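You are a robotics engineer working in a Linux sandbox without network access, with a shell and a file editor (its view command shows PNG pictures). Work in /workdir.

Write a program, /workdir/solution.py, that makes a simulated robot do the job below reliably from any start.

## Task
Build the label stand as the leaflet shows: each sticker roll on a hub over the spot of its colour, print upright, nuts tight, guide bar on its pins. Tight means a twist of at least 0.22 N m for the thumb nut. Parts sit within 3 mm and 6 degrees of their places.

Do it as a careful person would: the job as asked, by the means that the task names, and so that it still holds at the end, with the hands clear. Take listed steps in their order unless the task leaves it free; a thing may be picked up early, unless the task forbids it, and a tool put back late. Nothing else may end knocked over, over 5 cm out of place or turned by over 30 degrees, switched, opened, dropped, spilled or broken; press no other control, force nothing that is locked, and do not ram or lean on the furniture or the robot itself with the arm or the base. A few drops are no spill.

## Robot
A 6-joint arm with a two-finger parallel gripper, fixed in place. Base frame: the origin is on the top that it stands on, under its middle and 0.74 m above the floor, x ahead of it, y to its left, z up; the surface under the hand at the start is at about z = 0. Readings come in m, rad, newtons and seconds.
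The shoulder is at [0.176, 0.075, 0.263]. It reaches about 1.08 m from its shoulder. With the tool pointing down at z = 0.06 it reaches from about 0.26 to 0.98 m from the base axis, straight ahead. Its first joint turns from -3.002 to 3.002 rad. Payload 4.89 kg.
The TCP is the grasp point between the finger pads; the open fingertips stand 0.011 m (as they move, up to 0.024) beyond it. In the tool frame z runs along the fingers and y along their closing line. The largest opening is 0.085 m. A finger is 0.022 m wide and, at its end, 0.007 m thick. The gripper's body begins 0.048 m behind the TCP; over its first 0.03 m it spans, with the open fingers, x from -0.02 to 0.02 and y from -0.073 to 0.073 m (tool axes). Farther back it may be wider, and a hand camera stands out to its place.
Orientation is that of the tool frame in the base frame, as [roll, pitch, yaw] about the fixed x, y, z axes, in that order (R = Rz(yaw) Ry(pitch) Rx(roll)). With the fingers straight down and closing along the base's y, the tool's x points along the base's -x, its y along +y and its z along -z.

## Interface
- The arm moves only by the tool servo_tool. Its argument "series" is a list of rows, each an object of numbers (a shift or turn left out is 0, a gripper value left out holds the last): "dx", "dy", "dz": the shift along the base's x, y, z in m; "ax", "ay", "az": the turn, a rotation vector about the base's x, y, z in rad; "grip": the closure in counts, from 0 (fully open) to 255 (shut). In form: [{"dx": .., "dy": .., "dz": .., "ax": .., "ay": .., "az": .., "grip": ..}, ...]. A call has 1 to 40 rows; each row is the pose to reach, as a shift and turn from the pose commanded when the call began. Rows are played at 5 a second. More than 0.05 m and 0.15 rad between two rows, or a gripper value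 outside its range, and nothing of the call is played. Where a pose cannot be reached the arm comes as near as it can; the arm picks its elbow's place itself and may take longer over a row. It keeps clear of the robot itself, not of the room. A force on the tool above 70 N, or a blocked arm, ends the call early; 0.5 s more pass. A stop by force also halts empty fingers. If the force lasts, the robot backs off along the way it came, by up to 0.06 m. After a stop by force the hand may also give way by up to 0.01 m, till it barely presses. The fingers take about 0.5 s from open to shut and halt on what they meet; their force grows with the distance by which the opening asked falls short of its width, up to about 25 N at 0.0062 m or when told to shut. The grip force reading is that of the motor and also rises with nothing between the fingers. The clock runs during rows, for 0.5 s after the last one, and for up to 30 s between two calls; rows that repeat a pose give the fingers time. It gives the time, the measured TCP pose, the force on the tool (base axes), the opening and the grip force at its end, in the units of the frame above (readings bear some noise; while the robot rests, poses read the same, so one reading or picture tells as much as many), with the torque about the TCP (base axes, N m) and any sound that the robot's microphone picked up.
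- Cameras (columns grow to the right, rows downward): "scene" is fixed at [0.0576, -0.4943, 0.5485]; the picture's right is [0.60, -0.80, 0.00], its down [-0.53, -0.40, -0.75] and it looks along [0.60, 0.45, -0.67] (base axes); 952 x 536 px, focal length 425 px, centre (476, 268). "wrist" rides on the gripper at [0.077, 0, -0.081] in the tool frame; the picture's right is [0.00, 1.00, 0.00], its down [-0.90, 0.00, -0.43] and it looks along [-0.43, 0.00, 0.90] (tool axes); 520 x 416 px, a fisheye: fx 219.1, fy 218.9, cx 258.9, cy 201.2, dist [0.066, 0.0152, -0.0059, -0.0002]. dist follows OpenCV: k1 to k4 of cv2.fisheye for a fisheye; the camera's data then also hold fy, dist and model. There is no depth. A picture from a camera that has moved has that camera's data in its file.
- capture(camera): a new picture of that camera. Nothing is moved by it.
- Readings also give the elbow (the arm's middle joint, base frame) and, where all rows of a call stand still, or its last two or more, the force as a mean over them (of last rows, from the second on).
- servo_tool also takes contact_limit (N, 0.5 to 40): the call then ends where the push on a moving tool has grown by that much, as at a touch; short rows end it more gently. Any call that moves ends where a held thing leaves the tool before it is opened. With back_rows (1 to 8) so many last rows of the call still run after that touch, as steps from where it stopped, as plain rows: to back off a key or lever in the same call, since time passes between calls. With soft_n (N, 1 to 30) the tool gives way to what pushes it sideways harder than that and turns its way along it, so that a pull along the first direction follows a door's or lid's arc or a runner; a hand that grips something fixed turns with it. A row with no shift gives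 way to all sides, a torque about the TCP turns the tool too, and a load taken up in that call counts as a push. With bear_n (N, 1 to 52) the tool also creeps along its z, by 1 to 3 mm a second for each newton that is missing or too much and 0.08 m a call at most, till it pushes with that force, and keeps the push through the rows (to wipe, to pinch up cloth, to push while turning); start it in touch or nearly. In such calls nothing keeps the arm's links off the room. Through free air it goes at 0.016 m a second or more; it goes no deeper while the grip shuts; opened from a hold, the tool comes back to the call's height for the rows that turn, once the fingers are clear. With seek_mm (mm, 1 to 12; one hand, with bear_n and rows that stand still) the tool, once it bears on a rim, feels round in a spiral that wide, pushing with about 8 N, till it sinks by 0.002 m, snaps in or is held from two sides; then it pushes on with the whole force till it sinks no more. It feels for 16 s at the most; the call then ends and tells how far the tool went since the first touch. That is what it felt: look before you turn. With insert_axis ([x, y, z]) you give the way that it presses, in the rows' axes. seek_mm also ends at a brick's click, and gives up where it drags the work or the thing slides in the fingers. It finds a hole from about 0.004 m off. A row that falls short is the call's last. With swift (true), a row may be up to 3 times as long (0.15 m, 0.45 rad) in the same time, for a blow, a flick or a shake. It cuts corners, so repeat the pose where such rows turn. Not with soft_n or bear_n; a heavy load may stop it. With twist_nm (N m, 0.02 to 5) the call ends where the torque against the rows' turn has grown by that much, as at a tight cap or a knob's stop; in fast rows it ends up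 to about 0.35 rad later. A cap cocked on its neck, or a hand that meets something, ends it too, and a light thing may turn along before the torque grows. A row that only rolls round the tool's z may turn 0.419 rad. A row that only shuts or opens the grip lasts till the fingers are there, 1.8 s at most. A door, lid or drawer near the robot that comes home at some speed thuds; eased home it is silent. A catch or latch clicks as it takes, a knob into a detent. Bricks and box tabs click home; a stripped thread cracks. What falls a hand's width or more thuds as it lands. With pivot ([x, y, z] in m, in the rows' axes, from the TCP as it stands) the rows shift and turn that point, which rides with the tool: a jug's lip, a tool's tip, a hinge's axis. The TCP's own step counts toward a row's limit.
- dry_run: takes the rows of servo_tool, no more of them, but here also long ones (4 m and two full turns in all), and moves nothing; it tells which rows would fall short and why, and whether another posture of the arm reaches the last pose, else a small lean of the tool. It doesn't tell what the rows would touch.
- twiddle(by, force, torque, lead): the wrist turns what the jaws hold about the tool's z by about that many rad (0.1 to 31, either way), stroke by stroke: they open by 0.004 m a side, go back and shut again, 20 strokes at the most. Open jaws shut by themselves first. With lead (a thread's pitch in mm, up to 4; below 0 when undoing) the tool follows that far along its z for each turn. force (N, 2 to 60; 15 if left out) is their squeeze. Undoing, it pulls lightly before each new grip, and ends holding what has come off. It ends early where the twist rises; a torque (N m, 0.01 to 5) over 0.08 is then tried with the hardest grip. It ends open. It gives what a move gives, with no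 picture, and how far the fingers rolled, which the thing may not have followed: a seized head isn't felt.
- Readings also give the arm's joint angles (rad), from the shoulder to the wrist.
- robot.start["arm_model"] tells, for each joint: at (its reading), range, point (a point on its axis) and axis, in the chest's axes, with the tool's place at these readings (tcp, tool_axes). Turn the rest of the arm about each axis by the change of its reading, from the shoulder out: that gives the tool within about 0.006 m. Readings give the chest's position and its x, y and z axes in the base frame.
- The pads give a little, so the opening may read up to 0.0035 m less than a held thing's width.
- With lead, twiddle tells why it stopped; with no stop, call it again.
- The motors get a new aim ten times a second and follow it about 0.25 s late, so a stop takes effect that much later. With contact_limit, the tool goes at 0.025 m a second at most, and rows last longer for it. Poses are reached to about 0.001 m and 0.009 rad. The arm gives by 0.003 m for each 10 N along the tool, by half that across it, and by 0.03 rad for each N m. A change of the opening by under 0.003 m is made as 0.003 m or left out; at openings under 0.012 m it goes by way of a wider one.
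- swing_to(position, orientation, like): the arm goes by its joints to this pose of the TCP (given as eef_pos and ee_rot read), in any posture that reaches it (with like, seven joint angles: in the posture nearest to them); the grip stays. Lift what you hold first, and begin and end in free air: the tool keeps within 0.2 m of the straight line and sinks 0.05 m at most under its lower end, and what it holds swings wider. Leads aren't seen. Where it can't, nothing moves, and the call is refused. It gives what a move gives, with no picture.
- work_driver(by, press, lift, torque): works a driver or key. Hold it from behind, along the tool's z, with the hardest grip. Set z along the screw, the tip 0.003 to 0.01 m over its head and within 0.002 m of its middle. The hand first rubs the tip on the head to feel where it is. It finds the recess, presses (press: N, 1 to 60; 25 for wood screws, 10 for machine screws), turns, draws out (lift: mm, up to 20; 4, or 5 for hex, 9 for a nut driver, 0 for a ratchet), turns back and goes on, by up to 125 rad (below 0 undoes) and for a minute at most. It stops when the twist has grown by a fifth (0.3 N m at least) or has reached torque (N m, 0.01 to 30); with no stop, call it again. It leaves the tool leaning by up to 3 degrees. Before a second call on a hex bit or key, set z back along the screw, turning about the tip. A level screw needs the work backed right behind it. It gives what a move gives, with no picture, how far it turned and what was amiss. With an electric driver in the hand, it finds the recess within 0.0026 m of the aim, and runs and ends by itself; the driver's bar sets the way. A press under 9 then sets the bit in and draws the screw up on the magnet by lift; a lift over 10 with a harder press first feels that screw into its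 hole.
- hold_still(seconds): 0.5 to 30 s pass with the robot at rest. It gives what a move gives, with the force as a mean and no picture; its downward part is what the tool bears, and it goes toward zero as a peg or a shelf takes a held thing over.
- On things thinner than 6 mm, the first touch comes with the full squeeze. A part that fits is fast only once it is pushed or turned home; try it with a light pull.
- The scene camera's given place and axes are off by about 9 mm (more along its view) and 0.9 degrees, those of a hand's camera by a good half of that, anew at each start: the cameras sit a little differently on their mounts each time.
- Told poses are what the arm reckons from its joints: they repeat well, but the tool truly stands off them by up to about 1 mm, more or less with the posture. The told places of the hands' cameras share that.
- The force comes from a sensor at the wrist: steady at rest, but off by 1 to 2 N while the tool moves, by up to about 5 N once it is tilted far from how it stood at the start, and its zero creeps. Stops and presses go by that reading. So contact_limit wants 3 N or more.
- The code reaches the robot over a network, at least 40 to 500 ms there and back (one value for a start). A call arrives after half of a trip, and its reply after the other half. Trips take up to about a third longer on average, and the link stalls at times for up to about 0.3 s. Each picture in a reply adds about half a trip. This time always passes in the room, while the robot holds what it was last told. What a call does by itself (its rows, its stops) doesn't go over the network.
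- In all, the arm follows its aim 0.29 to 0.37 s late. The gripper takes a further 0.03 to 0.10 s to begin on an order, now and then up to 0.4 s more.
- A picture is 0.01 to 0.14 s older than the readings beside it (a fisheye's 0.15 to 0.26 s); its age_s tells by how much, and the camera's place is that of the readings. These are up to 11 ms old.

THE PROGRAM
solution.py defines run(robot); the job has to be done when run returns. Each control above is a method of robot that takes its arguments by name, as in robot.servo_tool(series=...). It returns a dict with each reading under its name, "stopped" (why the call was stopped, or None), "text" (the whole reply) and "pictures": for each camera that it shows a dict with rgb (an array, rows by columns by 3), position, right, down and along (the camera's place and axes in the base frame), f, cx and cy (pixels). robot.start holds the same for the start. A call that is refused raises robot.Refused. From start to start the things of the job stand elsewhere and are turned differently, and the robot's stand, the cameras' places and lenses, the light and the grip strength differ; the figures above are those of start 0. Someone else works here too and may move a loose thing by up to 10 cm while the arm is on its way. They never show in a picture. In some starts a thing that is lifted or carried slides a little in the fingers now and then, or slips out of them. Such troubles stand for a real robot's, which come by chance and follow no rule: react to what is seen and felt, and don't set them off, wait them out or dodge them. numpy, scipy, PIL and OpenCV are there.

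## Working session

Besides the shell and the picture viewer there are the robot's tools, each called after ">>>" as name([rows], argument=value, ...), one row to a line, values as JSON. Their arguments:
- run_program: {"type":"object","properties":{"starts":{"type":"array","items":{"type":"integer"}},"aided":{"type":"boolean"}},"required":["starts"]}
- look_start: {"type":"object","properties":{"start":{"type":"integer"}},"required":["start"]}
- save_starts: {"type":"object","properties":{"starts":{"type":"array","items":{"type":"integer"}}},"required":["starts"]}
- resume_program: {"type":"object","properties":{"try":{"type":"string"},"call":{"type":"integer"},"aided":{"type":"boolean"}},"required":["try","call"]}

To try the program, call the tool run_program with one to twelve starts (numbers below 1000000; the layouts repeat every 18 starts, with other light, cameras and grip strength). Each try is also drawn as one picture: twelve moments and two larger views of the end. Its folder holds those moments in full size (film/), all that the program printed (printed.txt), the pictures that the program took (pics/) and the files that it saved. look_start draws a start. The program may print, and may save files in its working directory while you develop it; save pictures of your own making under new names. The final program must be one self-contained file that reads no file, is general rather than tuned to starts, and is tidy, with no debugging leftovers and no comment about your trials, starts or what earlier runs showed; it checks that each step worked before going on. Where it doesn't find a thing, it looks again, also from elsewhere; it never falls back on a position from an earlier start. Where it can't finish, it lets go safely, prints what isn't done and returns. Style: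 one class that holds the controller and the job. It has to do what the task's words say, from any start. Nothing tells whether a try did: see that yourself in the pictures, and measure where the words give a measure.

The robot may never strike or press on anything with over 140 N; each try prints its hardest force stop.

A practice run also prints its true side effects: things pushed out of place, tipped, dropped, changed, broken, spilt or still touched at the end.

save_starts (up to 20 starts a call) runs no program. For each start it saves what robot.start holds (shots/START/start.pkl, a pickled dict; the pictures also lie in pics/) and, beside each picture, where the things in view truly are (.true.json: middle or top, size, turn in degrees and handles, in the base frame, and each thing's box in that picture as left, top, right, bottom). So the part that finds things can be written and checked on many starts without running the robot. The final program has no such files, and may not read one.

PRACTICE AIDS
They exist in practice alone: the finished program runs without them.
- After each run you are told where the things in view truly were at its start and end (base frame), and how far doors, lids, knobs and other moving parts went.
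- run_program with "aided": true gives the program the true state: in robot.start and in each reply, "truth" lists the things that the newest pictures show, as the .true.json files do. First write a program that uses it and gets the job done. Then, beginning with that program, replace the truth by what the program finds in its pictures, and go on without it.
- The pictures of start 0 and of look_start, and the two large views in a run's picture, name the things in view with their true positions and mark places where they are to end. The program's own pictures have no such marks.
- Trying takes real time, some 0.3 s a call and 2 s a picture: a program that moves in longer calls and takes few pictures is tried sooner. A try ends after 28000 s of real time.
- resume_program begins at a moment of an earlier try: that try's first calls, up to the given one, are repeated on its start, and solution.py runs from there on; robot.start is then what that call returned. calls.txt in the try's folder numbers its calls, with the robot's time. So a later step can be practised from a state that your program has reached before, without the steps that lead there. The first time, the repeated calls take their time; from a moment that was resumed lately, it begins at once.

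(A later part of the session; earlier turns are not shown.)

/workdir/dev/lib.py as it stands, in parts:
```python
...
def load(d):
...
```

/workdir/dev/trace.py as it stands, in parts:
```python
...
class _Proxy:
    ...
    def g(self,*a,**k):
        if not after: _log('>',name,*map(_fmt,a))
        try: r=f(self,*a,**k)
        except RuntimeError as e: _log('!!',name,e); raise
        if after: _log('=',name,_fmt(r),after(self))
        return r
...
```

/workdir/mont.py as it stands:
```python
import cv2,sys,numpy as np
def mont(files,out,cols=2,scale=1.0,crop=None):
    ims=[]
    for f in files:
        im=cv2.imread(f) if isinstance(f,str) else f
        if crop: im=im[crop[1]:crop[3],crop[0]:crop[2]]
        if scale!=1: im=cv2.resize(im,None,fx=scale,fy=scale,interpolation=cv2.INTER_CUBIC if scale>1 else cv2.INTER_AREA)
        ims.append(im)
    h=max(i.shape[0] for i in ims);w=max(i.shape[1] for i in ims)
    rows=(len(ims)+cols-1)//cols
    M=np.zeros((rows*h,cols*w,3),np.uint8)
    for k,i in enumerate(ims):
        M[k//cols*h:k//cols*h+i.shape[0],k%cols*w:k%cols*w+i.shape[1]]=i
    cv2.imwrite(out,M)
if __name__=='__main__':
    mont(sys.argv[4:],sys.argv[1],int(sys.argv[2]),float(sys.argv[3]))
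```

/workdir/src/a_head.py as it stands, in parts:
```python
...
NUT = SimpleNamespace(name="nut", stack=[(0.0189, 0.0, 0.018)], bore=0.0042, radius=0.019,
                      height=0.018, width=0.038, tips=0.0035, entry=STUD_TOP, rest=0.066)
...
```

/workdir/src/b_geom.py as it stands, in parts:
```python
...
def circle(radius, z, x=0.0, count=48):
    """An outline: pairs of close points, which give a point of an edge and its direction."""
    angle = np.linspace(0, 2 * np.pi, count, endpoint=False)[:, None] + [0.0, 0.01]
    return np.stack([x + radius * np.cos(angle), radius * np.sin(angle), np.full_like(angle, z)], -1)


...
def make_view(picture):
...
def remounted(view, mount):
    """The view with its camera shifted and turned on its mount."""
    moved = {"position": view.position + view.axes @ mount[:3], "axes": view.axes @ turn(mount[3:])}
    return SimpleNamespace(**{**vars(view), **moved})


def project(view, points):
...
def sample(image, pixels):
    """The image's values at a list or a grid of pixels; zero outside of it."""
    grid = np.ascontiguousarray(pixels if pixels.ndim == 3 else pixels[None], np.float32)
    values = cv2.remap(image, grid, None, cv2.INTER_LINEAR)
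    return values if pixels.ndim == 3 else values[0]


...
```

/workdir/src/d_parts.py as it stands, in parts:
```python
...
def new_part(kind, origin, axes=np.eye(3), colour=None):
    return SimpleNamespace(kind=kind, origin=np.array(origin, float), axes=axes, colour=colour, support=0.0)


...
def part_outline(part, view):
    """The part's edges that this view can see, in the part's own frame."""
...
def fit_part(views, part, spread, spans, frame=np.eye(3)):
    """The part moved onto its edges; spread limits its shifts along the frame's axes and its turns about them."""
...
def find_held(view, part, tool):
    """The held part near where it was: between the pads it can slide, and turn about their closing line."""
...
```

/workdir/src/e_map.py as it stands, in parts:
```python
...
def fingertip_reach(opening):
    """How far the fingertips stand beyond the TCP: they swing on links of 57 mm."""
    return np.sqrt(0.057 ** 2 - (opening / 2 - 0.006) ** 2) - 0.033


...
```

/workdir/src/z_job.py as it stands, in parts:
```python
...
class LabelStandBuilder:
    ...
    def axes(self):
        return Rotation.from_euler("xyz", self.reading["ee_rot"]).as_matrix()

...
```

```bash
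cd /workdir && cat src/z_job.py
```

```text
# ---------------------------------------------------------------- the controller and the job

class LabelStandBuilder:
    """Steps raise RuntimeError where they didn't work; build() then clears up and takes them again."""

    def __init__(self, robot):
        self.robot = robot
        self.reading = robot.start
        self.aim, self.aim_axes = self.position, self.axes
        model = robot.start["arm_model"]
        points, axes = np.array(model["point"]), np.array(model["axis"])
        self.arm = SimpleNamespace(
            root=points[0] + robot.start["chest position"], aside=(points[6] - points[0]) @ axes[1],
            length=np.linalg.norm(np.cross(np.diff(points[[1, 3, 4]], axis=0), axes[1]), axis=1).sum(),
            wrist=(points[6] - points[5]) @ axes[5], hand=(model["tcp"] - points[5]) @ axes[6])
        wrist = make_view(robot.start["pictures"]["wrist"])
        self.eye, self.gaze = (wrist.position - self.position) @ self.axes, wrist.axes[:, 2] @ self.axes
        self.mount = np.zeros(6)
        self.open_view = wrist.clear
        self.place = self.colours = self.grid = self.clutter = None
        self.loose = []     # parts on the table, in the robot's frame
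        self.fitted = {}    # parts on the stand, in the stand's frame
        self.held = None    # the part in the fingers, in the tool's frame

    # ------------------------------------------------------------ moving

    @property
    def position(self):
        return np.array(self.reading["eef_pos"], float)

    @property
    def axes(self):
        return Rotation.from_euler("xyz", self.reading["ee_rot"]).as_matrix()

    def posture(self, position, axes):
        """The first and last joints' angles and the share of its length that the arm spans, for a tool pose."""
        wrist = position - self.arm.hand * axes[:, 2] - self.arm.root
        heading = np.arctan2(wrist[1], wrist[0]) - np.arcsin(min(1.0, self.arm.aside / np.hypot(*wrist[:2])))
        across = np.array([-np.sin(heading), np.cos(heading), 0.0])
        outward = unit(np.cross(axes[:, 2], across))
        forearm_end = wrist - self.arm.wrist * outward - self.arm.aside * across
        return SimpleNamespace(heading=heading, roll=np.arctan2(outward @ axes[:, 1], -outward @ axes[:, 0]),
                               stretch=np.linalg.norm(forearm_end) / self.arm.length,
                               forearm_end=forearm_end + self.arm.root)

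    def reachable(self, position, axes):
        posture = self.posture(position, axes)
        return 0.15 < posture.stretch < 0.99 and abs(posture.roll) < 2.85

    def within_reach(self, position, axes):
        """The point nearest to this one, towards or away from the robot, that leaves the elbow well bent."""
        position = np.array(position, float)
        for _ in range(100):
            stretch = self.posture(position, axes).stretch
            if 0.25 < stretch < 0.98:
                break
            position[:2] += np.sign(0.6 - stretch) * 0.005 * unit((position - self.arm.root)[:2])
        return position

    def unwound(self, position, axes):
        """The tool's yaw, tilt and lean, with the yaw counted the way that the last joint takes."""
        angles, posture = tool_angles(axes), self.posture(position, axes)
        angles[0] = posture.heading - posture.roll + wrap(angles[0] - posture.heading + posture.roll)
        return angles

    def play(self, poses, **options):
        """Plays tool poses as rows; tells whether they were stopped."""
        rows = [dict(zip(("dx", "dy", "dz", "ax", "ay", "az"),
                         map(float, np.r_[position - self.aim, turn_between(self.aim_axes, axes)])))
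                for position, axes in poses]
        self.reading = self.robot.servo_tool(series=rows, **options)
        stopped = bool(self.reading["stopped"])
        self.aim, self.aim_axes = poses[-1]
        if stopped or np.linalg.norm(self.aim - self.position) > 0.002:
            self.aim, self.aim_axes = self.position, self.axes
        if self.held and self.reading["opening"] < 0.5 * min(self.held.kind.width, self.held.kind.height):
            name, self.held = self.held.kind.name, None
            raise RuntimeError(f"the {name} slipped out of the fingers")
        return stopped

    def move(self, position, axes=None, step=0.04):
        """Goes straight through free air."""
        position, axes = np.array(position, float), self.aim_axes if axes is None else axes
        first, last = self.unwound(self.aim, self.aim_axes), self.unwound(position, axes)
        count = int(max(np.linalg.norm(position - self.aim) / step, np.abs(last - first).sum() / 0.14)) + 1
        shares = np.r_[(np.arange(count) + 0.5) / count, 1.0, 1.0]
        poses = [(self.aim + share * (position - self.aim), tool_axes(*(first + share * (last - first))))
                 for share in shares]
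        for start in range(0, len(poses), 20):
            if self.play(poses[start:start + 20]):
                raise RuntimeError(f"a move was stopped: {self.reading['stopped']}")
        if np.linalg.norm(position - self.position) > 0.004:
            raise RuntimeError("the arm fell short of a pose")

    def settle(self, position, axes):
        """Goes to a pose and trims away what the arm misses it by."""
        self.move(position, axes, step=0.02)
        for _ in range(3):
            shift, twist = position - self.position, turn_between(self.axes, axes)
            if np.hypot(*shift[:2]) < 0.0003 and abs(twist[2]) < 0.002:
                break
            self.play([(self.aim + 0.8 * shift, turn(0.8 * twist) @ self.aim_axes)])
            self.aim, self.aim_axes = position, axes

    def lower(self, z, force=5.0):
        """Goes straight down to a height or to a touch; tells whether it touched."""
        heights = np.linspace(self.aim[2], z, min(40, int(abs(self.aim[2] - z) / 0.004) + 2))[1:]
        return self.play([(np.r_[self.aim[:2], height], self.aim_axes) for height in heights], contact_limit=force)

    def rise(self, z=HOVER_Z):
        if self.aim[2] < z:
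            self.move(np.r_[self.aim[:2], z], step=0.025)

    def travel(self, position, axes):
        """Goes level to a pose in the air; wide turns are made over the stand, where the hand has room."""
        height = max(self.aim[2], position[2])
        self.rise(min(height, HOVER_Z))
        if np.abs(self.unwound(position, axes) - self.unwound(self.aim, self.aim_axes)).max() > 0.3:
            if np.linalg.norm(self.aim[:2] - self.place[:2]) > 0.1:
                self.move(self.within_reach(np.r_[self.place[:2], height], self.aim_axes))
            if np.linalg.norm(position[:2] - self.place[:2]) > 0.1:
                self.move(self.within_reach(np.r_[self.place[:2], height], axes), axes)
        if height > position[2] + 0.002:
            self.move(self.within_reach(np.r_[position[:2], height], axes), axes)
        self.move(position, axes)

    def set_fingers(self, opening):
        closure = float(np.clip(round(255 * (1 - opening / FULL_OPENING)), 0, 255))
        self.reading = self.robot.servo_tool(series=[{"grip": closure}] * 2)

    def let_go(self, gap=0.014):
        self.held = None
        self.set_fingers(self.reading["opening"] + gap)

    # ------------------------------------------------------------ looking

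    def look(self):
        """A wrist picture, with the pixels that the hand covers marked."""
        view = remounted(make_view(self.robot.capture(camera="wrist")["pictures"]["wrist"]), self.mount)
        view.clear = self.open_view.copy()
        opening = self.reading["opening"]
        if opening < 0.08:
            half, tip = opening / 2 + 0.001, fingertip_reach(opening) + 0.001
            for side in (-1, 1):
                corners = np.array([(x, side * y, z) for x in (-0.012, 0.012) for y, z in (
                    (half, tip), (half + 0.008, tip), (half + 0.03, -0.02), (0.075, -0.06), (0.016, -0.07))])
                pixels = project(view, corners @ self.axes.T + self.position).astype(np.int32)
                cv2.fillConvexPoly(view.clear, cv2.convexHull(pixels), 0.0)
        return view

    def heading_to(self, point):
        return np.arctan2(point[1] - self.arm.root[1], point[0] - self.arm.root[0])

    def look_down_on(self, point, yaw):
        """Takes a picture from high over a point."""
        axes = tool_axes(yaw)
        self.rise()
        if self.aim[2] < SURVEY_Z - 0.01:
            self.move(self.within_reach(np.r_[self.aim[:2], SURVEY_Z], self.aim_axes))
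        self.move(self.within_reach(np.r_[point[:2] - (axes @ self.eye)[:2], SURVEY_Z], axes), axes)
        return self.look()

    def look_around(self, wide=False):
        """Pictures of the table all round the stand."""
        corners = [(-0.2, 0.15, 0), (-0.2, -0.08, 0), (0.2, -0.08, 0), (0.2, 0.15, 0)]
        rim = [(0.34, 0.1, 0), (0.3, -0.12, 0), (0.0, -0.1, 0), (-0.3, -0.12, 0), (-0.25, 0.25, 0), (0.05, 0.28, 0)]
        points = placed(rim if wide else corners, self.place)
        return [self.look_down_on(point, self.heading_to(point) - 1.2 * wide) for point in points]

    def first_sight_of_stand(self):
        for camera in ("scene", "wrist"):
            sighting = find_bare_stand(make_view(self.robot.start["pictures"][camera]), self.arm.root, 1.1)
            if sighting:
                yield sighting
        heading = self.heading_to(self.robot.start["eef_pos"])
        for swing in (0.0, 0.4, -0.4, 0.8, -0.8):
            point = self.arm.root + turn(UP * (heading + swing)) @ [0.42, 0.0, 0.0]
            views = [self.look_down_on(point, heading + swing),
                     make_view(self.robot.capture(camera="scene")["pictures"]["scene"])]
            yield from filter(None, (find_bare_stand(view, self.arm.root, 1.1) for view in views))

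    def study_stand(self, sighting):
        """Looks at the bare stand from several sides, which also tells how the wrist camera really sits."""
        yaw = self.heading_to(sighting.place)
        views = [self.look_down_on(sighting.place[:3] - turn(UP * yaw) @ [0.08, 0.0, 0.0], yaw)]
        for swing, tilt in ((1.5, 0.45), (1.2, -0.1), (-0.3, -0.1), (-1.6, 0.0), (-2.2, 0.5)):
            sighting = find_bare_stand(views[-1], sighting.place, 0.35)
            if not sighting:
                return False
            axes = tool_axes(yaw + swing, tilt)
            position = sighting.place[:3] + UP * PLATE_TOP - axes @ (self.eye + 0.25 * self.gaze)
            self.move(self.within_reach(position, axes), axes)
            views.append(self.look())
        self.place, self.colours = sighting.place, sighting.colours
        views += self.look_around()
        self.open_view = unobstructed(views)
        seen = []
        for view in views:
            view.clear = self.open_view
            sighting = find_bare_stand(view, self.place, 0.35)
            if sighting and np.linalg.norm(sighting.place[:2] - self.place[:2]) < 0.03:
                seen.append((view, sighting))
        if len(seen) < 8:
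            return False
        place, mount, support = calibrate(*zip(*seen))
        if support < 0.7:
            return False
        self.place, self.mount = place, mount
        self.grid = level_grid(place[:3], 0.6, MAP_CELL)
        self.take_stock([remounted(view, mount) for view in views])
        return True

    def on_stand(self):
        axes = turn(UP * self.place[3])
        return [new_part(part.kind, placed(part.origin, self.place), axes, part.colour)
                for part in self.fitted.values()]

    def in_hand(self):
        return new_part(self.held.kind, self.position + self.axes @ self.held.origin, self.axes @ self.held.axes,
                        self.held.colour)

    def note_held(self, part):
        self.held = new_part(part.kind, (part.origin - self.position) @ self.axes, self.axes.T @ part.axes, part.colour)

    def follow_stand(self, view):
        """Updates the stand's place, as it is loose; tells whether the view shows it."""
        old = self.place
        for widen in (False, True):
            for self.place in find_moved_stand(view, old, self.colours) if widen else [old]:
                for spans in ((8, 5, 2.5), (2.5, 1.5)) if widen else ((5, 2.5, 1.5),):
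                    parts = self.on_stand() + ([self.in_hand()] if self.held else [])
                    self.place, support = track_stand(view, self.place, parts, spans)
                if support > 0.75:
                    return True
        self.place = old
        return False

    def note_loose(self, view, kind, middle, reach):
        """Adds the loose parts of a kind that the view shows to the known ones, and gives them."""
        def on_stand(part):
            ray = unit(part.origin + UP * kind.height - view.position)
            return any(np.linalg.norm(np.cross(other.origin + UP * kind.height - view.position, ray)) < 0.015
                       for other in self.on_stand() if other.kind is kind)

        found = [part for part in find_parts(view, kind, middle, reach, self.place[2]) if not on_stand(part)]
        for part in reversed(found):
            self.loose = [other for other in self.loose if other.kind is not kind
                          or np.linalg.norm(other.origin - part.origin) > 0.03] + [part]
        return found

    def take_stock(self, views):
        self.loose = []
        for view, kind in product(views, (HUB, ROLL, NUT, BAR)):
            self.note_loose(view, kind, view.position, 0.8 * view.position[2])
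        self.clutter = clutter_heights(views, self.grid, self.place, self.known_heights() > 0)

    def survey(self, wide=False):
        self.set_fingers(FULL_OPENING)
        views = self.look_around(wide)
        if not any(self.follow_stand(view) for view in reversed(views)):
            raise RuntimeError("the stand is not to be seen")
        self.take_stock(views)

    def measure_held(self, view):
        """Finds how the part sits in the fingers now."""
        part = find_held(view, self.in_hand(), self.axes)
        if part is None:
            raise RuntimeError(f"the {self.held.kind.name} is not seen in the fingers")
        self.note_held(part)

    # ------------------------------------------------------------ planning

    def known_heights(self, without=None):
        local = (self.grid - self.place[:3]) @ turn(UP * self.place[3])
        x, y = np.abs(local[..., 0]), local[..., 1]
        layers = [PLATE_TOP * ((x < PLATE_HALF_LENGTH) & (y > PLATE_BACK) & (y < PLATE_FRONT)),
                  PIN_TOP * (np.hypot(x - PIN_X, y - PIN_Y) < 0.008),
                  STUD_TOP * (np.minimum(np.hypot(x, y), np.hypot(x - STUD_PITCH, y)) < 0.006)]
        parts = [part for part in self.loose + self.on_stand() if part is not without]
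        return np.max(layers + [part_heights(part, self.grid) for part in parts], axis=0)

    def roomiest(self, poses, opening, without=None):
        """Of several tool poses, the one in reach that leaves the hand most room and needs least turning."""
        heights = np.maximum(self.known_heights(without), self.clutter)
        levels = np.array([0.002, 0.015, 0.032, 0.05, 0.09])
        rooms = np.array([distance_to(heights > level) for level in levels])
        balls = hand_balls(opening)
        yaw = self.unwound(self.aim, self.aim_axes)[0]

        def room(points, level):
            cells = np.round((points - self.grid[0, 0]) / MAP_CELL).astype(int).clip(0, len(self.grid) - 1)
            return rooms[level, cells[..., 1], cells[..., 0]]

        def cost(pose):
            position, axes = pose
            centres, radii = balls[:, :3] @ axes.T + position, balls[:, 3]
            gaps = room(centres, np.maximum(np.searchsorted(levels, centres[:, 2] - radii) - 1, 0)) - radii
            crowding = np.sum(np.clip(1 - gaps / (0.01 + 0.5 * radii), 0, None) ** 2)
            overhang = max(0.0, -room(self.posture(position, axes).forearm_end, -1)) / 0.03
            turning = abs(self.unwound(position, axes)[0] - yaw)
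            return crowding + overhang ** 2 + 0.1 * turning + 12 * np.arccos(min(1.0, -axes[2, 2]))

        poses = [(position, axes) for position, axes in poses
                 if self.reachable(position, axes) and self.reachable(np.r_[position[:2], HOVER_Z], axes)]
        if not poses:
            raise RuntimeError("a place is out of the arm's reach")
        return min(poses, key=cost)

    def plan_grip(self, part):
        """The tool's axes for taking an upright part; far ones are reached with the tool tilted."""
        if part.kind is BAR:
            yaws = np.arctan2(part.axes[1, 0], part.axes[0, 0]) + np.array([0.0, np.pi])
        else:
            yaws = np.linspace(0, 2 * np.pi, 48, endpoint=False)
        options = [tool_axes(yaw, tilt) for yaw, tilt in product(yaws, (0.0, 0.15, 0.3, 0.45, 0.6, 0.75))]
        poses = [(grip_point(part.kind, part.origin, axes), axes) for axes in options]
        return self.roomiest(poses, part.kind.width + 0.014, without=part)[1]

    def pose_for(self, origin, swing=0.0):
        """The tool's pose that holds the part upright at a point, swung about the vertical."""
        axis = self.in_hand().axes[:, 2]
        righting = unit(np.cross(axis, UP)) * np.arccos(np.clip(axis[2], -1, 1))
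        axes = turn(UP * swing) @ turn(righting) @ self.axes
        if self.held.kind is BAR:
            along = axes @ self.held.axes[:, 0]
            axes = turn(UP * wrap(self.place[3] - np.arctan2(along[1], along[0]), np.pi)) @ axes
        return origin - axes @ self.held.origin, axes

    # ------------------------------------------------------------ handling

    def choose(self, kind, colour):
        for wide in (None, False, True):
            if wide is not None:
                self.survey(wide)
            parts = [part for part in self.loose if part.kind is kind and part.colour == colour]
            if parts:
                return min(parts, key=lambda part: np.linalg.norm(part.origin - self.arm.root))
        raise RuntimeError(f"no loose {kind.name} is to be seen")

    def fetch(self, kind, colour):
        """Takes a part from the table, looking at it again on the way in case that it was moved."""
        for _ in range(6):
            part = self.choose(kind, colour)
            axes = self.plan_grip(part)
            self.travel(np.r_[grip_point(kind, part.origin, axes)[:2], HOVER_Z], axes)
            self.loose = [other for other in self.loose if other is not part]
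            for seen in self.note_loose(self.look(), kind, part.origin, 0.16):
                if (np.linalg.norm(seen.origin - part.origin) < 0.01 and abs(seen.axes[:, 0] @ part.axes[:, 1]) < 0.05
                        and seen.colour == colour and self.grip(seen, axes)):
                    return
        raise RuntimeError(f"the {kind.name} could not be taken")

    def grip(self, part, axes):
        kind = part.kind
        if kind is BAR:
            axes = turn(UP * wrap(tool_angles(part.axes @ TOOL_DOWN)[0] - tool_angles(axes)[0], np.pi)) @ axes
        spread = [0.003, 0.003, 0.0, 0.0, 0.0, 0.02 * (kind is BAR)]
        self.set_fingers(kind.width + 0.014)
        self.move(grip_point(kind, part.origin, axes) + UP * (HUB.height + 0.006 - kind.tips), axes, step=0.025)
        seen = fit_part([self.look()], part, spread, (6, 3, 1.5))
        if seen.support > 0.5:
            target = grip_point(kind, seen.origin, axes)
            self.move(np.r_[target[:2], self.aim[2]])
            self.lower(target[2])
            if self.position[2] < target[2] + 0.002:
                self.set_fingers(0.0)
                if abs(self.reading["opening"] - kind.width + 0.001) < 0.004:
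                    self.loose = [other for other in self.loose if other is not part]
                    self.note_held(fit_part([self.look()], seen, spread, (6, 3, 1.5)))
                    return True
                self.set_fingers(kind.width + 0.014)
        self.rise()
        self.set_fingers(FULL_OPENING)
        return False

    def carry_over(self, seat):
        """Brings the held part over a point in the stand's frame, clear of everything on the stand."""
        kind = self.held.kind
        clear = np.r_[seat[:2], NUT_SEAT + NUT.height + 0.014]
        self.rise(self.pose_for(placed(clear, self.place))[0][2])
        self.measure_held(self.look())
        swings = np.linspace(-np.pi, np.pi, 24, endpoint=False)
        position, axes = self.roomiest([self.pose_for(placed(seat, self.place), swing) for swing in swings],
                                       kind.width + 0.014)
        self.travel(position + clear - seat, axes)

    def line_up(self, seat):
        """Holds the part just over its peg, by what the camera shows of both."""
        above = np.r_[seat[:2], self.held.kind.entry + 0.005]
        for _ in range(5):
            view = self.look()
            self.measure_held(view)
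            if not self.follow_stand(view):
                raise RuntimeError("the stand is not where it was")
            position, axes = self.pose_for(placed(above, self.place))
            near = np.linalg.norm(position - self.position) < 0.002
            if not near:
                self.move(np.r_[position[:2], max(position[2], self.aim[2])], axes, step=0.02)
                self.lower(position[2])
            else:
                self.settle(position, axes)
                return
        raise RuntimeError(f"the {self.held.kind.name} could not be lined up")

    def slide_on(self, seat):
        """Lowers the held part over its peg, feeling for the bore if need be, and lets it go."""
        kind = self.held.kind
        # The linkage would meet the middle nut, so the bar slides the last of its way by itself.
        aim = self.place[2] + seat[2] + (0.005 if kind is BAR else -0.003)

        def entered():
            self.lower(self.aim[2] + aim - self.in_hand().origin[2])
            return self.place[2] + kind.entry - self.in_hand().origin[2] > min(0.012, 0.7 * (kind.entry - kind.rest))

        if not entered():
            self.play([(self.aim, self.aim_axes)] * 3, bear_n=8, seek_mm=3)
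            self.aim, self.aim_axes = self.position, self.axes
            if not entered():
                raise RuntimeError(f"the {kind.name} didn't go over its peg")
        self.let_go(0.007 if kind is BAR else 0.014)

    def height_on_stand(self, kind, colour, seat):
        """Looks how high a part sits over its seat; None where it isn't seen there."""
        self.rise(HOVER_Z + 0.02)
        self.set_fingers(FULL_OPENING)
        view = self.look()
        if not self.follow_stand(view):
            raise RuntimeError("the stand is not where it was")
        home = placed(seat, self.place)
        fits = [fit_part([view], new_part(kind, home + UP * rise, turn(UP * self.place[3]), colour),
                         [0.0003, 0.0003, 0.004, 0.0, 0.0, 0.0], (4, 2, 1.5)) for rise in (0.0, 0.006)]
        best = max(fits, key=lambda part: part.support)
        if best.support < 0.45 or np.linalg.norm((best.origin - home)[:2]) > 0.003:
            return None
        return best.origin[2] - home[2]

    def tighten(self, seat):
        """Runs the nut down its thread, from an upright tool on the stud's axis, till it is tight."""
        stud = placed(seat, self.place)
        axes = tool_axes(self.posture(stud, TOOL_DOWN).heading + 1.2)
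        target = grip_point(NUT, stud, axes)
        self.rise(target[2] + 0.03)
        self.settle(target + UP * 0.03, axes)
        self.follow_stand(self.look())
        target = grip_point(NUT, placed(seat, self.place), axes)
        self.settle(target + UP * 0.02, axes)
        if self.lower(target[2]):
            raise RuntimeError("the fingers didn't get round the nut")
        for _ in range(3):
            self.reading = self.robot.twiddle(by=6 * np.pi, force=15, torque=NUT_TORQUE, lead=NUT_PITCH_MM)
            self.aim, self.aim_axes = self.position, self.axes
            if self.reading["stopped"]:
                break
        if "torque asked" not in (self.reading["stopped"] or ""):
            raise RuntimeError("the nut didn't come tight")

    def press_bar_home(self):
        """Feels with the fingertips, between the rolls, that the bar lies on both shoulders."""
        self.rise(0.11)
        self.set_fingers(0.0)
        for x in (-0.5 * STUD_PITCH, 0.5 * STUD_PITCH):
            top = placed([x, PIN_Y, BAR.rest + BAR.height + fingertip_reach(0.0)], self.place)
            self.move(top + UP * 0.025)
            if not self.lower(top[2] - 0.004) or abs(self.position[2] - top[2]) > 0.002:
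                raise RuntimeError("the guide bar doesn't lie on its pins' shoulders")
            self.rise(top[2] + 0.025)

    def fit(self, kind, index):
        """Puts one part in its place and checks it there."""
        colour = self.colours[index] if kind is ROLL else None
        seat = np.array([0.0, PIN_Y, kind.rest]) if kind is BAR else stud_points(kind.rest)[index]
        self.fetch(kind, colour)
        self.carry_over(seat)
        self.line_up(seat)
        self.slide_on(seat)
        self.fitted[kind.name, index] = new_part(kind, seat, colour=colour)
        if kind is NUT:
            self.tighten(seat)
            seat[2] = NUT_SEAT
            self.fitted[kind.name, index] = new_part(kind, seat, colour=colour)
        if kind is BAR:
            self.press_bar_home()
        height = self.height_on_stand(kind, colour, seat)
        if height is None or abs(height) > 0.0025:
            raise RuntimeError(f"the {kind.name} doesn't sit in its place")

    def build(self):
        self.set_fingers(FULL_OPENING)
        if not any(self.study_stand(sighting) for sighting in self.first_sight_of_stand()):
            raise RuntimeError("the stand was not found")
        for kind, index in [*product((HUB, ROLL, NUT), range(3)), (BAR, 1)]:
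            self.fit(kind, index)
        self.rise(0.25)
        print("The label stand is built.")


def run(robot):
    LabelStandBuilder(robot).build()
```

```bash
cd /workdir && ls runs runs/008_start0 && cut -c1-200 runs/008_start0/log.txt | tail -95
```

```text
runs:
002_start0
003_start0
004_start0
006_start0
006_start7
006_start8
007_start10
007_start11
007_start12
007_start13
007_start16
007_start19
007_start2
007_start21
007_start24
007_start33
007_start35
007_start4
008_start0
008_start7

runs/008_start0:
calls.txt
data.pkl
film
film.png
log.txt
pics
printed.txt
solution.py
    hub  o[866.8 -64.6   0.8] z[0. 0. 1.] s0.71
    hub  o[ 936.5 -212.8    0.8] z[0. 0. 1.] s0.88
    roll yellow o[ 487.  -334.9    0.8] z[0. 0. 1.] s0.71
    roll green o[551.8  -3.5   0.8] z[0. 0. 1.] s0.81
    roll red o[ 508.  -221.8    0.8] z[0. 0. 1.] s0.83
    nut  o[ 481.3 -147.6    0.8] z[0. 0. 1.] s0.82
    nut  o[729.3  17.3   0.8] z[0. 0. 1.] s0.87
    nut  o[765.6 -67.2   0.8] z[0. 0. 1.] s0.91
    guide bar  o[ 695.4 -354.8    0.8] z[0. 0. 1.] s0.90
> fit hub 0
> fetch hub None
  #25 t57.4 servo  [ 682.5 -217.7  310.1] [-5.2  0.2 -0. ] F [-0.1, 0.9, -0.3] op 0.0853  
  #26 t62.4 servo  [ 722.5 -231.2  310. ] [-134.3   21.6   -0.1] F [0.5, 1.1, -1.1] op 0.0853  
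  #27 t64.4 servo  [ 729.8 -234.   310.2] [-157.5   25.7    0.2] F [0.1, 0.6, -1.0] op 0.0853  
  #28 t66.8 servo  [807.8 -61.9 310.1] [-157.4   25.7    0.2] F [0.5, 0.1, -1.2] op 0.0853  
  #29 t69.3 servo  [862.4 -66.8 135. ] [-157.4   25.7    0.2] F [0.6, 1.0, -1.0] op 0.0853  
  #30 capture pic10
> grip hub  o[866.9 -65.    0.8] z[0. 0. 1.] s0.92 [-157.5   25.8    0. ]
  #31 t71.8 servo  [862.5 -66.7 135. ] [-157.4   25.7    0.2] F [0.7, 0.9, -1.2] op 0.0372  
  #32 t73.9 servo  [862.6 -66.6  79.2] [-157.4   25.7    0.2] F [0.4, 0.4, -0.8] op 0.0372  
  #33 capture pic11
  #34 t76.1 servo  [862.6 -66.6  79.2] [-157.4   25.7    0.2] F [0.4, 0.4, -0.9] op 0.0372  
  #35 t79.1 servo {'contact_limit': 5.0} [862.7 -66.6  38.8] [-157.4   25.7    0.2] F [0.3, 0.6, -1.5] op 0.0372  
  #36 t80.7 servo  [862.7 -66.5  38.8] [-157.4   25.7    0.2] F [0.3, 0.7, -1.2] op 0.0232  
  #37 capture pic12
> carry_over [-0.085  0.     0.013]
  #38 t83.5 servo  [862.5 -66.3 129.7] [-157.4   25.7    0.2] F [0.7, 1.1, -1.8] op 0.0232  
  #39 capture pic13
= measure_held None hub  o[-12.    0.1  36.2] z[ 0.434  0.003 -0.901] s0.00 tilt0.0 TRUE d[0.  0.4 0.9] tilt0
  #40 t87.1 servo  [ 639.9 -234.7  130. ] [-172.4   25.6    0.3] F [0.7, 0.9, -1.6] op 0.0232  
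> line_up [-0.085  0.     0.013]
  #41 capture pic14
= measure_held None hub  o[-12.   -0.3  36.2] z[ 0.434  0.003 -0.901] s0.00 tilt0.2 TRUE d[0.7 0.1 1.2] tilt0
= follow_stand True [ 730.13 -234.04    0.85] 0.10
  #42 t89.3 servo  [ 640.1 -234.5  129.9] [-172.4   25.6    0.3] F [0.8, 0.7, -1.6] op 0.0232  
  #43 t91.2 servo {'contact_limit': 5.0} [ 639.9 -235.3  117. ] [-172.4   25.6    0.3] F [0.1, 0.0, -0.9] op 0.0232  
  #44 capture pic15
= measure_held None hub  o[-12.   -0.4  36.2] z[ 0.434  0.003 -0.901] s0.00 tilt0.2 TRUE d[0.7 0.6 1.2] tilt0
= follow_stand True [ 729.98 -233.95    0.85] 0.08
  #45 t93.4 servo  [ 639.9 -235.2  116.9] [-172.4   25.6    0.3] F [0.0, 0.0, -0.9] op 0.0232  
  #46 t94.6 servo  [ 639.9 -235.2  116.9] [-172.4   25.6    0.3] F [0.1, 0.1, -0.8] op 0.0232  
  #47 t95.8 servo  [ 639.9 -235.3  116.8] [-172.5   26.1   -0. ] F [-0.2, 0.7, -1.0] op 0.0232  
  #48 t97.0 servo  [ 640.8 -234.6  116.7] [-172.4   25.6    0.3] F [0.5, 0.1, -1.3] op 0.0232  
> slide_on [-0.085  0.     0.013]
  #49 t101.8 servo {'contact_limit': 5.0} [ 640.9 -234.6   51.8] [-172.4   25.6    0.3] F [0.5, 0.0, -0.3] op 0.0232 stopped in row 18: the force on the tool changed by as much as was ask 
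  #50 t103.4 servo  [ 641.  -234.5   51.7] [-172.4   25.6    0.3] F [0.4, -0.2, -1.1] op 0.0372  
  #51 t105.9 servo  [ 640.  -234.8  154.9] [-172.4   25.6    0.3] F [0.4, 0.0, -1.7] op 0.0372  
  #52 t107.7 servo  [ 640.1 -234.8  154.9] [-172.4   25.6    0.3] F [0.6, 0.2, -1.7] op 0.0853  
  #53 capture pic16
= follow_stand True [ 729.95 -233.96    0.85] -0.09
= height_on_stand -0.0008037726463689526 
> fit hub 1
> fetch hub None
  #54 t110.6 servo  [ 729.6 -233.6  154.8] [179.9  42.8  -0.3] F [0.2, -0.4, -1.8] op 0.0853  
  #55 t113.1 servo  [ 914.7 -208.6  155. ] [179.9  42.8  -0.3] F [0.8, 0.0, -2.4] op 0.0853  
  #56 t114.7 servo  [ 928.8 -213.1  134.5] [179.9  42.8  -0.3] F [1.5, 0.2, -1.2] op 0.0853  
  #57 capture pic17
> grip hub  o[ 936.7 -211.5    0.8] z[0. 0. 1.] s0.89 [180.  43.   0.]
  #58 t117.2 servo  [ 929.4 -212.4  134.5] [180.   42.8  -0.3] F [0.7, -0.3, -2.0] op 0.0372  
  #59 t119.3 servo  [ 928.9 -211.8   77.2] [180.   42.8  -0.3] F [0.8, -0.9, -1.4] op 0.0372  
  #60 capture pic18
  #61 t121.5 servo  [ 928.9 -211.8   77.3] [180.   42.8  -0.3] F [0.9, -0.7, -1.4] op 0.0372  
  #62 t124.5 servo {'contact_limit': 5.0} [ 928.8 -211.7   37.5] [180.   42.8  -0.3] F [1.0, -0.4, -2.0] op 0.0372  
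  #63 t126.1 servo  [ 928.8 -211.7   37.7] [180.   42.9  -0.2] F [1.1, -0.4, -1.2] op 0.0232  
  #64 capture pic19
> carry_over [0.    0.    0.013]
  #65 t128.9 servo  [ 928.9 -212.   128.7] [180.   42.8  -0.3] F [1.2, -0.3, -2.3] op 0.0232  
  #66 capture pic20
= measure_held None hub  o[-19.6  -0.1  32.4] z[ 0.681 -0.003 -0.732] s0.00 tilt0.1 TRUE d[0.6 0.2 0.7] tilt0
  #67 t131.2 servo  [ 928.9 -212.   128.7] [180.   42.8  -0.3] F [1.0, -0.2, -2.5] op 0.0232  
  #68 t133.8 servo  [ 729.5 -234.2  128.6] [180.   42.8  -0.3] F [1.5, -0.3, -2.3] op 0.0232  
  #69 t138.8 servo  [ 729.7 -229.4  129.1] [-24.9  42.7  -0.2] F [0.8, 0.5, 2.0] op 0.0232  
  #70 t143.1 servo  [ 729.3 -226.8  128.9] [90.3 42.8 -0.1] F [-0.3, -3.4, 0.0] op 0.0232  
> line_up [0.    0.    0.013]
  #71 capture pic21
= measure_held None hub  o[-19.8   0.2  32.4] z[ 0.681 -0.003 -0.732] s0.00 tilt0.1 TRUE d[0.2 0.7 0.7] tilt0
= follow_stand True [ 729.83 -233.27    0.85] -0.12
  #72 t145.3 servo  [ 730.  -226.   128.2] [90.3 42.8 -0.1] F [-0.9, -3.5, -0.1] op 0.0232  
  #73 t147.1 servo {'contact_limit': 5.0} [ 730.1 -226.2  116.1] [90.3 42.8 -0.1] F [-0.2, -2.7, -0.2] op 0.0232  
  #74 capture pic22
= measure_held None hub  o[-19.6  -0.   32.4] z[ 0.681 -0.003 -0.732] s0.00 tilt0.1 TRUE d[0.3 0.2 0. ] tilt0
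= follow_stand True [ 730.25 -233.37    0.85] -0.10
  #75 t149.4 servo  [ 730.1 -226.2  116. ] [90.3 42.8 -0.1] F [-0.2, -2.9, -0.2] op 0.0232  
  #76 t150.6 servo  [ 729.6 -225.6  116.2] [90.3 42.8 -0.1] F [-0.2, -2.8, -0.1] op 0.0232  
  #77 t151.9 servo  [ 729.6 -225.7  115.9] [90.  43.2 -0.5] F [-0.4, -3.3, 0.7] op 0.0232  
  #78 t153.1 servo  [ 730.5 -225.2  115.8] [90.3 42.8 -0.1] F [-0.7, -3.4, 0.3] op 0.0232  
> slide_on [0.    0.    0.013]
  #79 t157.6 servo {'contact_limit': 5.0} [ 730.4 -225.7   50.5] [90.3 42.8 -0.1] F [-0.1, -2.9, 1.3] op 0.0232 stopped in row 17: the force on the tool changed by as much as was ask 
  #80 t159.3 servo  [ 730.4 -225.7   50.5] [90.3 42.8 -0.1] F [-0.4, -2.9, 0.4] op 0.0372  
  #81 t161.7 servo  [ 730.2 -225.6  154.8] [90.3 42.8 -0.1] F [-0.4, -3.5, -0.8] op 0.0372  
  #82 t163.5 servo  [ 730.2 -225.6  154.7] [90.3 42.8 -0.1] F [-0.3, -3.6, -1.0] op 0.0853  
  #83 capture pic23
= follow_stand True [ 730.26 -233.44    0.85] -0.10
= height_on_stand -0.002533542185313993 
!! fit the hub doesn't sit in its place
```

```bash
cd /workdir && grep -n "> fit" runs/008_start7/log.txt; cut -c1-220 runs/008_start7/log.txt | tail -62
```

```text
35:> fit hub 0
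73:> fit hub 1
112:> fit hub 2
156:> fit roll 0
199:> fit roll 1
240:> fit roll 2
281:> fit nut 0
  #182 capture pic50
= measure_held None roll red o[-6.6 -0.2 34.8] z[ 0.287  0.003 -0.958] s0.00 tilt0.2 TRUE d[ 1.2  0.9 -0.6] tilt0
= follow_stand True [ 530.93 -233.88   -0.04] 0.05
  #183 t288.5 servo  [ 618.4 -231.2   98.8] [52.2 16.5  0.2] F [-0.1, 0.0, 0.5] op 0.0528  
  #184 t289.4 servo  [ 617.7 -231.    99.6] [52.2 16.5  0.2] F [0.3, -0.1, 0.0] op 0.0528  
  #185 t290.3 servo  [ 618.6 -231.2   99.1] [52.2 16.5  0.2] F [0.0, 0.0, -0.1] op 0.0528  
  #186 t291.2 servo  [ 617.5 -229.9   99.2] [52.2 16.5  0.2] F [0.3, -0.3, 0.4] op 0.0528  
> slide_on [0.085 0.    0.017]
  #187 t294.5 servo {'contact_limit': 5.0} [ 617.9 -230.2   54.5] [52.2 16.5  0.2] F [0.3, -0.2, 0.4] op 0.052 stopped in row 13: the force on the tool changed by as much as was ask 
  #188 t295.8 servo  [ 617.9 -230.2   54.5] [52.2 16.5  0.2] F [0.6, -0.2, 0.9] op 0.0656  
  #189 t297.9 servo  [ 617.3 -229.9  155.5] [52.2 16.5  0.2] F [-0.2, 0.0, -0.2] op 0.0656  
  #190 t299.2 servo  [ 617.3 -229.8  155.3] [52.2 16.9 -0.1] F [-0.3, -0.5, 0.2] op 0.0852  
  #191 capture pic51
= follow_stand True [ 531.01 -234.06   -0.04] 0.06
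= height_on_stand -2.7836696419016038e-05 
> fit nut 0
> fetch nut None
  #192 t303.4 servo  [ 531.1 -234.6  155.5] [-37.5   0.5  -0.2] F [0.0, 0.0, 0.5] op 0.0852  
  #193 t305.5 servo  [414.5 -97.  155.2] [-37.5   0.5  -0.2] F [0.5, -0.1, 0.1] op 0.0852  
  #194 t306.8 servo  [414.6 -96.3 135.7] [-37.4   0.3  -0. ] F [-0.2, -0.1, 0.7] op 0.0852  
  #195 capture pic52
> grip nut  o[415.3 -96.4  -0. ] z[0. 0. 1.] s0.76 [-37.5   0.    0. ]
  #196 t308.7 servo  [414.6 -96.3 135.8] [-37.4   0.2  -0. ] F [0.0, 0.0, 0.8] op 0.0524  
  #197 t310.4 servo  [415.3 -96.8  75.2] [-37.5   0.3   0. ] F [0.3, 0.1, 0.7] op 0.0524  
  #198 capture pic53
  #199 t311.8 servo  [415.3 -96.9  75.4] [-37.5   0.2   0. ] F [0.1, 0.0, 0.5] op 0.0524  
  #200 t315.1 servo {'contact_limit': 5.0} [415.4 -96.8  26.5] [-37.5   0.3   0. ] F [0.1, -0.3, 0.9] op 0.0524  
  #201 t317.0 servo  [415.3 -96.8  26.5] [-37.4   0.2   0. ] F [0.3, -0.2, 0.9] op 0.0376  
  #202 capture pic54
> carry_over [-0.085  0.     0.066]
  #203 t319.2 servo  [415.  -96.4 118.4] [-37.4   0.3   0. ] F [0.1, -0.4, -0.7] op 0.0376  
  #204 capture pic55
= measure_held None nut  o[-6.3 -0.1 32.2] z[ 0.1    0.002 -0.995] s0.00 tilt5.4 TRUE d[ 5.1 -3.7 -5.9] tilt0
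  #205 t320.8 servo  [415.1 -96.8 124.1] [-37.4   0.2   0. ] F [0.1, 0.2, -0.1] op 0.0376  
  #206 t322.9 servo  [ 530.5 -234.5  124.2] [-37.5   0.2  -0. ] F [-0.2, -0.1, 0.1] op 0.0376  
  #207 t325.3 servo  [ 445.9 -230.8  123.6] [-82.3   6.    0.1] F [0.5, -0.2, -0.1] op 0.0376  
> line_up [-0.085  0.     0.066]
  #208 capture pic56
= measure_held None nut  o[-6.8 -0.  32.2] z[ 0.1    0.002 -0.995] s0.00 tilt0.3 TRUE d[ 1.4 -5.2 -7.1] tilt6
= follow_stand True [ 531.1  -234.43   -0.04] 0.07
  #209 t328.1 servo  [ 446.  -230.8  123.6] [-82.2   6.    0.1] F [0.6, -0.3, -0.1] op 0.0376  
  #210 t329.6 servo {'contact_limit': 5.0} [ 445.7 -231.2  111.4] [-82.2   6.    0.1] F [-0.1, 0.0, 0.6] op 0.0376  
  #211 capture pic57
= measure_held None nut  o[-6.8 -0.1 32.2] z[ 0.1    0.002 -0.995] s0.00 tilt0.3 TRUE d[ 1.1 -5.6 -6.3] tilt6
= follow_stand True [ 531.12 -234.44   -0.04] 0.07
  #212 t332.4 servo  [ 445.7 -231.1  111.4] [-82.2   6.    0.1] F [-0.4, 0.0, 1.0] op 0.0376  
> slide_on [-0.085  0.     0.066]
  #213 t333.9 servo {'contact_limit': 5.0} [ 445.6 -230.9   99.5] [-82.2   6.1   0.1] F [-0.3, -0.1, 0.2] op 0.0376 stopped in row 4: the force on the tool changed by as much as was aske 
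  #214 t335.6 servo  [ 445.6 -231.    99.6] [-82.2   6.1   0.1] F [-0.4, 0.0, 0.4] op 0.052  
> tighten [-0.085  0.     0.066]
  #215 t336.9 servo  [ 445.6 -230.9  122.6] [-82.2   6.    0.1] F [0.1, -0.1, -0.3] op 0.052  
  #216 t340.8 servo  [ 446.1 -234.5  122.1] [20.3 -0.1 -0.2] F [0.3, 0.1, 0.4] op 0.052  
  #217 capture pic58
= follow_stand True [ 530.54 -234.48   -0.04] -0.37
  #218 t342.3 servo  [ 445.  -234.1  113. ] [20.3  0.  -0.2] F [0.4, -0.2, 0.5] op 0.0516  
  #219 t343.2 servo  [ 446.1 -234.3  111.7] [20.3 -0.3  0.2] F [0.6, 0.3, 0.6] op 0.0516  
  #220 t344.1 servo  [ 444.9 -234.2  111.9] [20.3  0.  -0.2] F [0.1, -0.1, 0.5] op 0.0516  
  #221 t344.9 servo  [ 446.1 -233.3  112. ] [20.3  0.  -0.2] F [0.4, -0.1, 0.3] op 0.0516  
  #222 t346.8 servo {'contact_limit': 5.0} [ 446.2 -233.3   92.5] [20.3  0.  -0.2] F [0.5, 0.4, 0.4] op 0.0516  
  #223 t369.9 twidd {'by': 18.84955592153876, 'force': 15, 'torque': 0.34, 'lead': 1.25} [ 451.6 -226.4   97.2] [-20.    0.2   0.1] F [0.3, 0.2, 0.4] op 0.0 the grip shut on nothing {'fingers rolled': 3.84, 'strokes': 2}
!! tighten the nut didn't come tight
!! fit the nut didn't come tight
```

```bash
cd /workdir && cat dev/lib.py; cat > dev/v1.py <<'EOF'
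import sys,pickle,cv2,numpy as np
sys.path.insert(0,'/workdir')
from mont import mont
d=pickle.load(open(f'runs/{sys.argv[1]}/data.pkl','rb'))
ims=[cv2.cvtColor(np.asarray(d['pics'][int(i)]['rgb']),cv2.COLOR_RGB2BGR) for i in sys.argv[2:]]
mont(ims,'view/a.png',min(3,len(ims)) if len(ims)!=4 else 2,1.0 if len(ims)>4 else 1.4)
EOF
python3 dev/v1.py 008_start7 53 54 55 57
```

```text
import glob,os,pickle,json,sys,time
sys.path.insert(0,'/workdir')
from mont import mont
for f in sorted(glob.glob('/workdir/src/[a-y]_*.py')): exec(compile(open(f).read(),f,'exec'))
NAMES={'hub':'roll hub','roll':'sticker roll','nut':'thumb nut','bar':'guide bar'}
def load(d):
    D=pickle.load(open(d+'/data.pkl','rb'));V=[remounted(make_view(p),D['mount']) for p in D['pics']]
    clear=unobstructed(V[:10])
    T={}
    for v,p in zip(V,D['pics']):
        v.clear=clear;v.tag=p['tag']
        for t in p['truth'] or []: T[t['name'],tuple(t['centre'])]=t
    return D,V,list(T.values())
```

View /workdir/view/a.png

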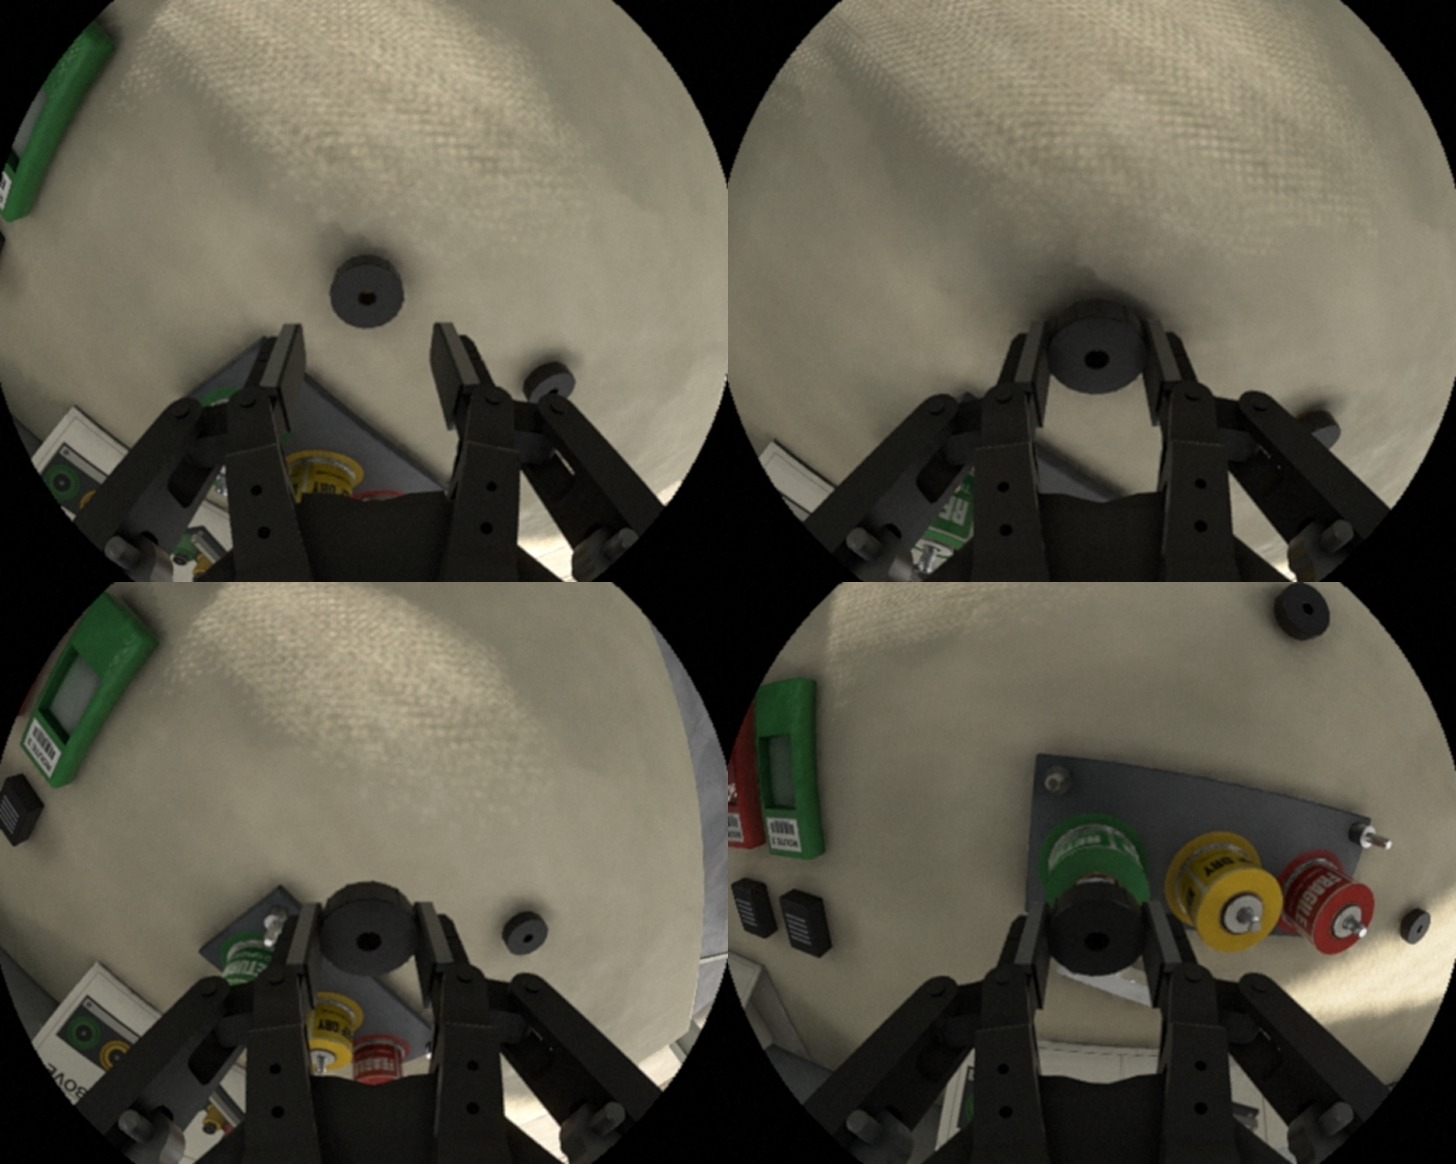

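```bash
cd /workdir && cat >> dev/lib.py <<'EOF'
np.set_printoptions(suppress=True,linewidth=200,precision=4)
def load_run(d):
    D=pickle.load(open('/workdir/runs/'+d+'/data.pkl','rb'));V=[]
    for p in D['pics']:
        v=remounted(make_view(p),p['mount'] if np.any(p['mount']) else D['pics'][-1]['mount']);v.p=p
        if v.fisheye is not None: v.clear=D['open_view'].copy()
        v.tcp=np.array(p['reading']['eef_pos']);v.tool=Rotation.from_euler('xyz',p['reading']['ee_rot']).as_matrix();v.opening=opening=p['reading']['opening']
        if opening < 0.08 and v.fisheye is not None:
            half, tip = opening / 2 + 0.001, fingertip_reach(opening) + 0.001
            for side in (-1, 1):
                corners = np.array([(x, side * y, z) for x in (-0.012, 0.012) for y, z in (
                    (half, tip), (half + 0.008, tip), (half + 0.03, -0.02), (0.075, -0.06), (0.016, -0.07))])
                pixels = project(v, corners @ v.tool.T + v.tcp).astype(np.int32)
                cv2.fillConvexPoly(v.clear, cv2.convexHull(pixels), 0.0)
        V.append(v)
    return D,V
def overlay(v,parts,centre=None,half=60,zoom=5,gain=1.0,outlines=()):
    c=project(v,parts[0].origin+parts[0].axes[:,2]*parts[0].kind.height/2) if centre is None else np.array(centre)
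    x0,y0=int(c[0])-half,int(c[1])-half
    im=np.pad(np.clip(255*(v.rgb/255)**(1/gain),0,255),((300,300),(300,300),(0,0)))[y0+300:y0+300+2*half,x0+300:x0+300+2*half].astype(np.uint8)
    im=cv2.resize(im[...,::-1].copy(),None,fx=zoom,fy=zoom,interpolation=cv2.INTER_CUBIC)
    O=[part_outline(p,v)[:,0]@p.axes.T+p.origin for p in parts]+list(outlines)
    for o,col in zip(O,[(0,255,0),(0,0,255),(255,255,0),(255,0,255)]*5):
        px=project(v,o);ok=sample(v.clear,px)>0.99
        for q,k in zip(px,ok): cv2.circle(im,tuple(np.round((q-[x0,y0]+0.5)*zoom-0.5).astype(int).tolist()),1,col if k else (128,128,128),-1)
    return im
EOF
cat > dev/t7.py <<'EOF'
exec(open('/workdir/dev/lib.py').read())
D,V=load_run('008_start7')
ims=[]
p=new_part(NUT,[.4153,-.0968,0])
for i in (52,53,54):
    q=fit_part([V[i]],p,[.003,.003,0,0,0,0],(6,3,1.5));print(q.origin,q.support,[t['centre'] for t in V[i].p['truth'] if 'nut' in t['name']])
    ims.append(overlay(V[i],[q],gain=2,half=50))
h=new_part(NUT,(q.origin-V[54].tcp)@V[54].tool,V[54].tool.T)
for i in (55,56,57):
    v=V[i];g=new_part(NUT,v.tcp+v.tool@h.origin,v.tool@h.axes);f=find_held(v,g,v.tool)
    firm=fit_part([v], g, [0.0003, 0.0003, 0.0, 0.0, 0.0, 0], (2, 1.5), v.tool)
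    print(firm.support,f.support,(f.origin-g.origin)@v.tool)
    ims.append(overlay(v,[g,f],gain=2,half=50))
mont(ims,'view/a.png',3)
EOF
python3 dev/t7.py
```

```text
[ 0.4152 -0.0964  0.    ] 0.7669902912621359 [[0.792, -0.258, 0.009], [0.559, -0.039, 0.009], [0.414, -0.096, 0.009]]
[ 0.4152 -0.0967  0.    ] 0.7058823529411765 [[0.792, -0.258, 0.009], [0.559, -0.039, 0.009], [0.414, -0.096, 0.009]]
[ 0.4154 -0.0964  0.    ] 0.6533333333333333 [[0.792, -0.258, 0.009], [0.559, -0.039, 0.009], [0.414, -0.096, 0.009]]
0.6133333333333333 0.7407407407407407 [-0.0063 -0.0005  0.0057]
0.6438356164383562 0.7361111111111112 [ 0.0012 -0.0001 -0.0012]
0.6351351351351351 0.691358024691358 [-0.005  -0.0003  0.005 ]
```

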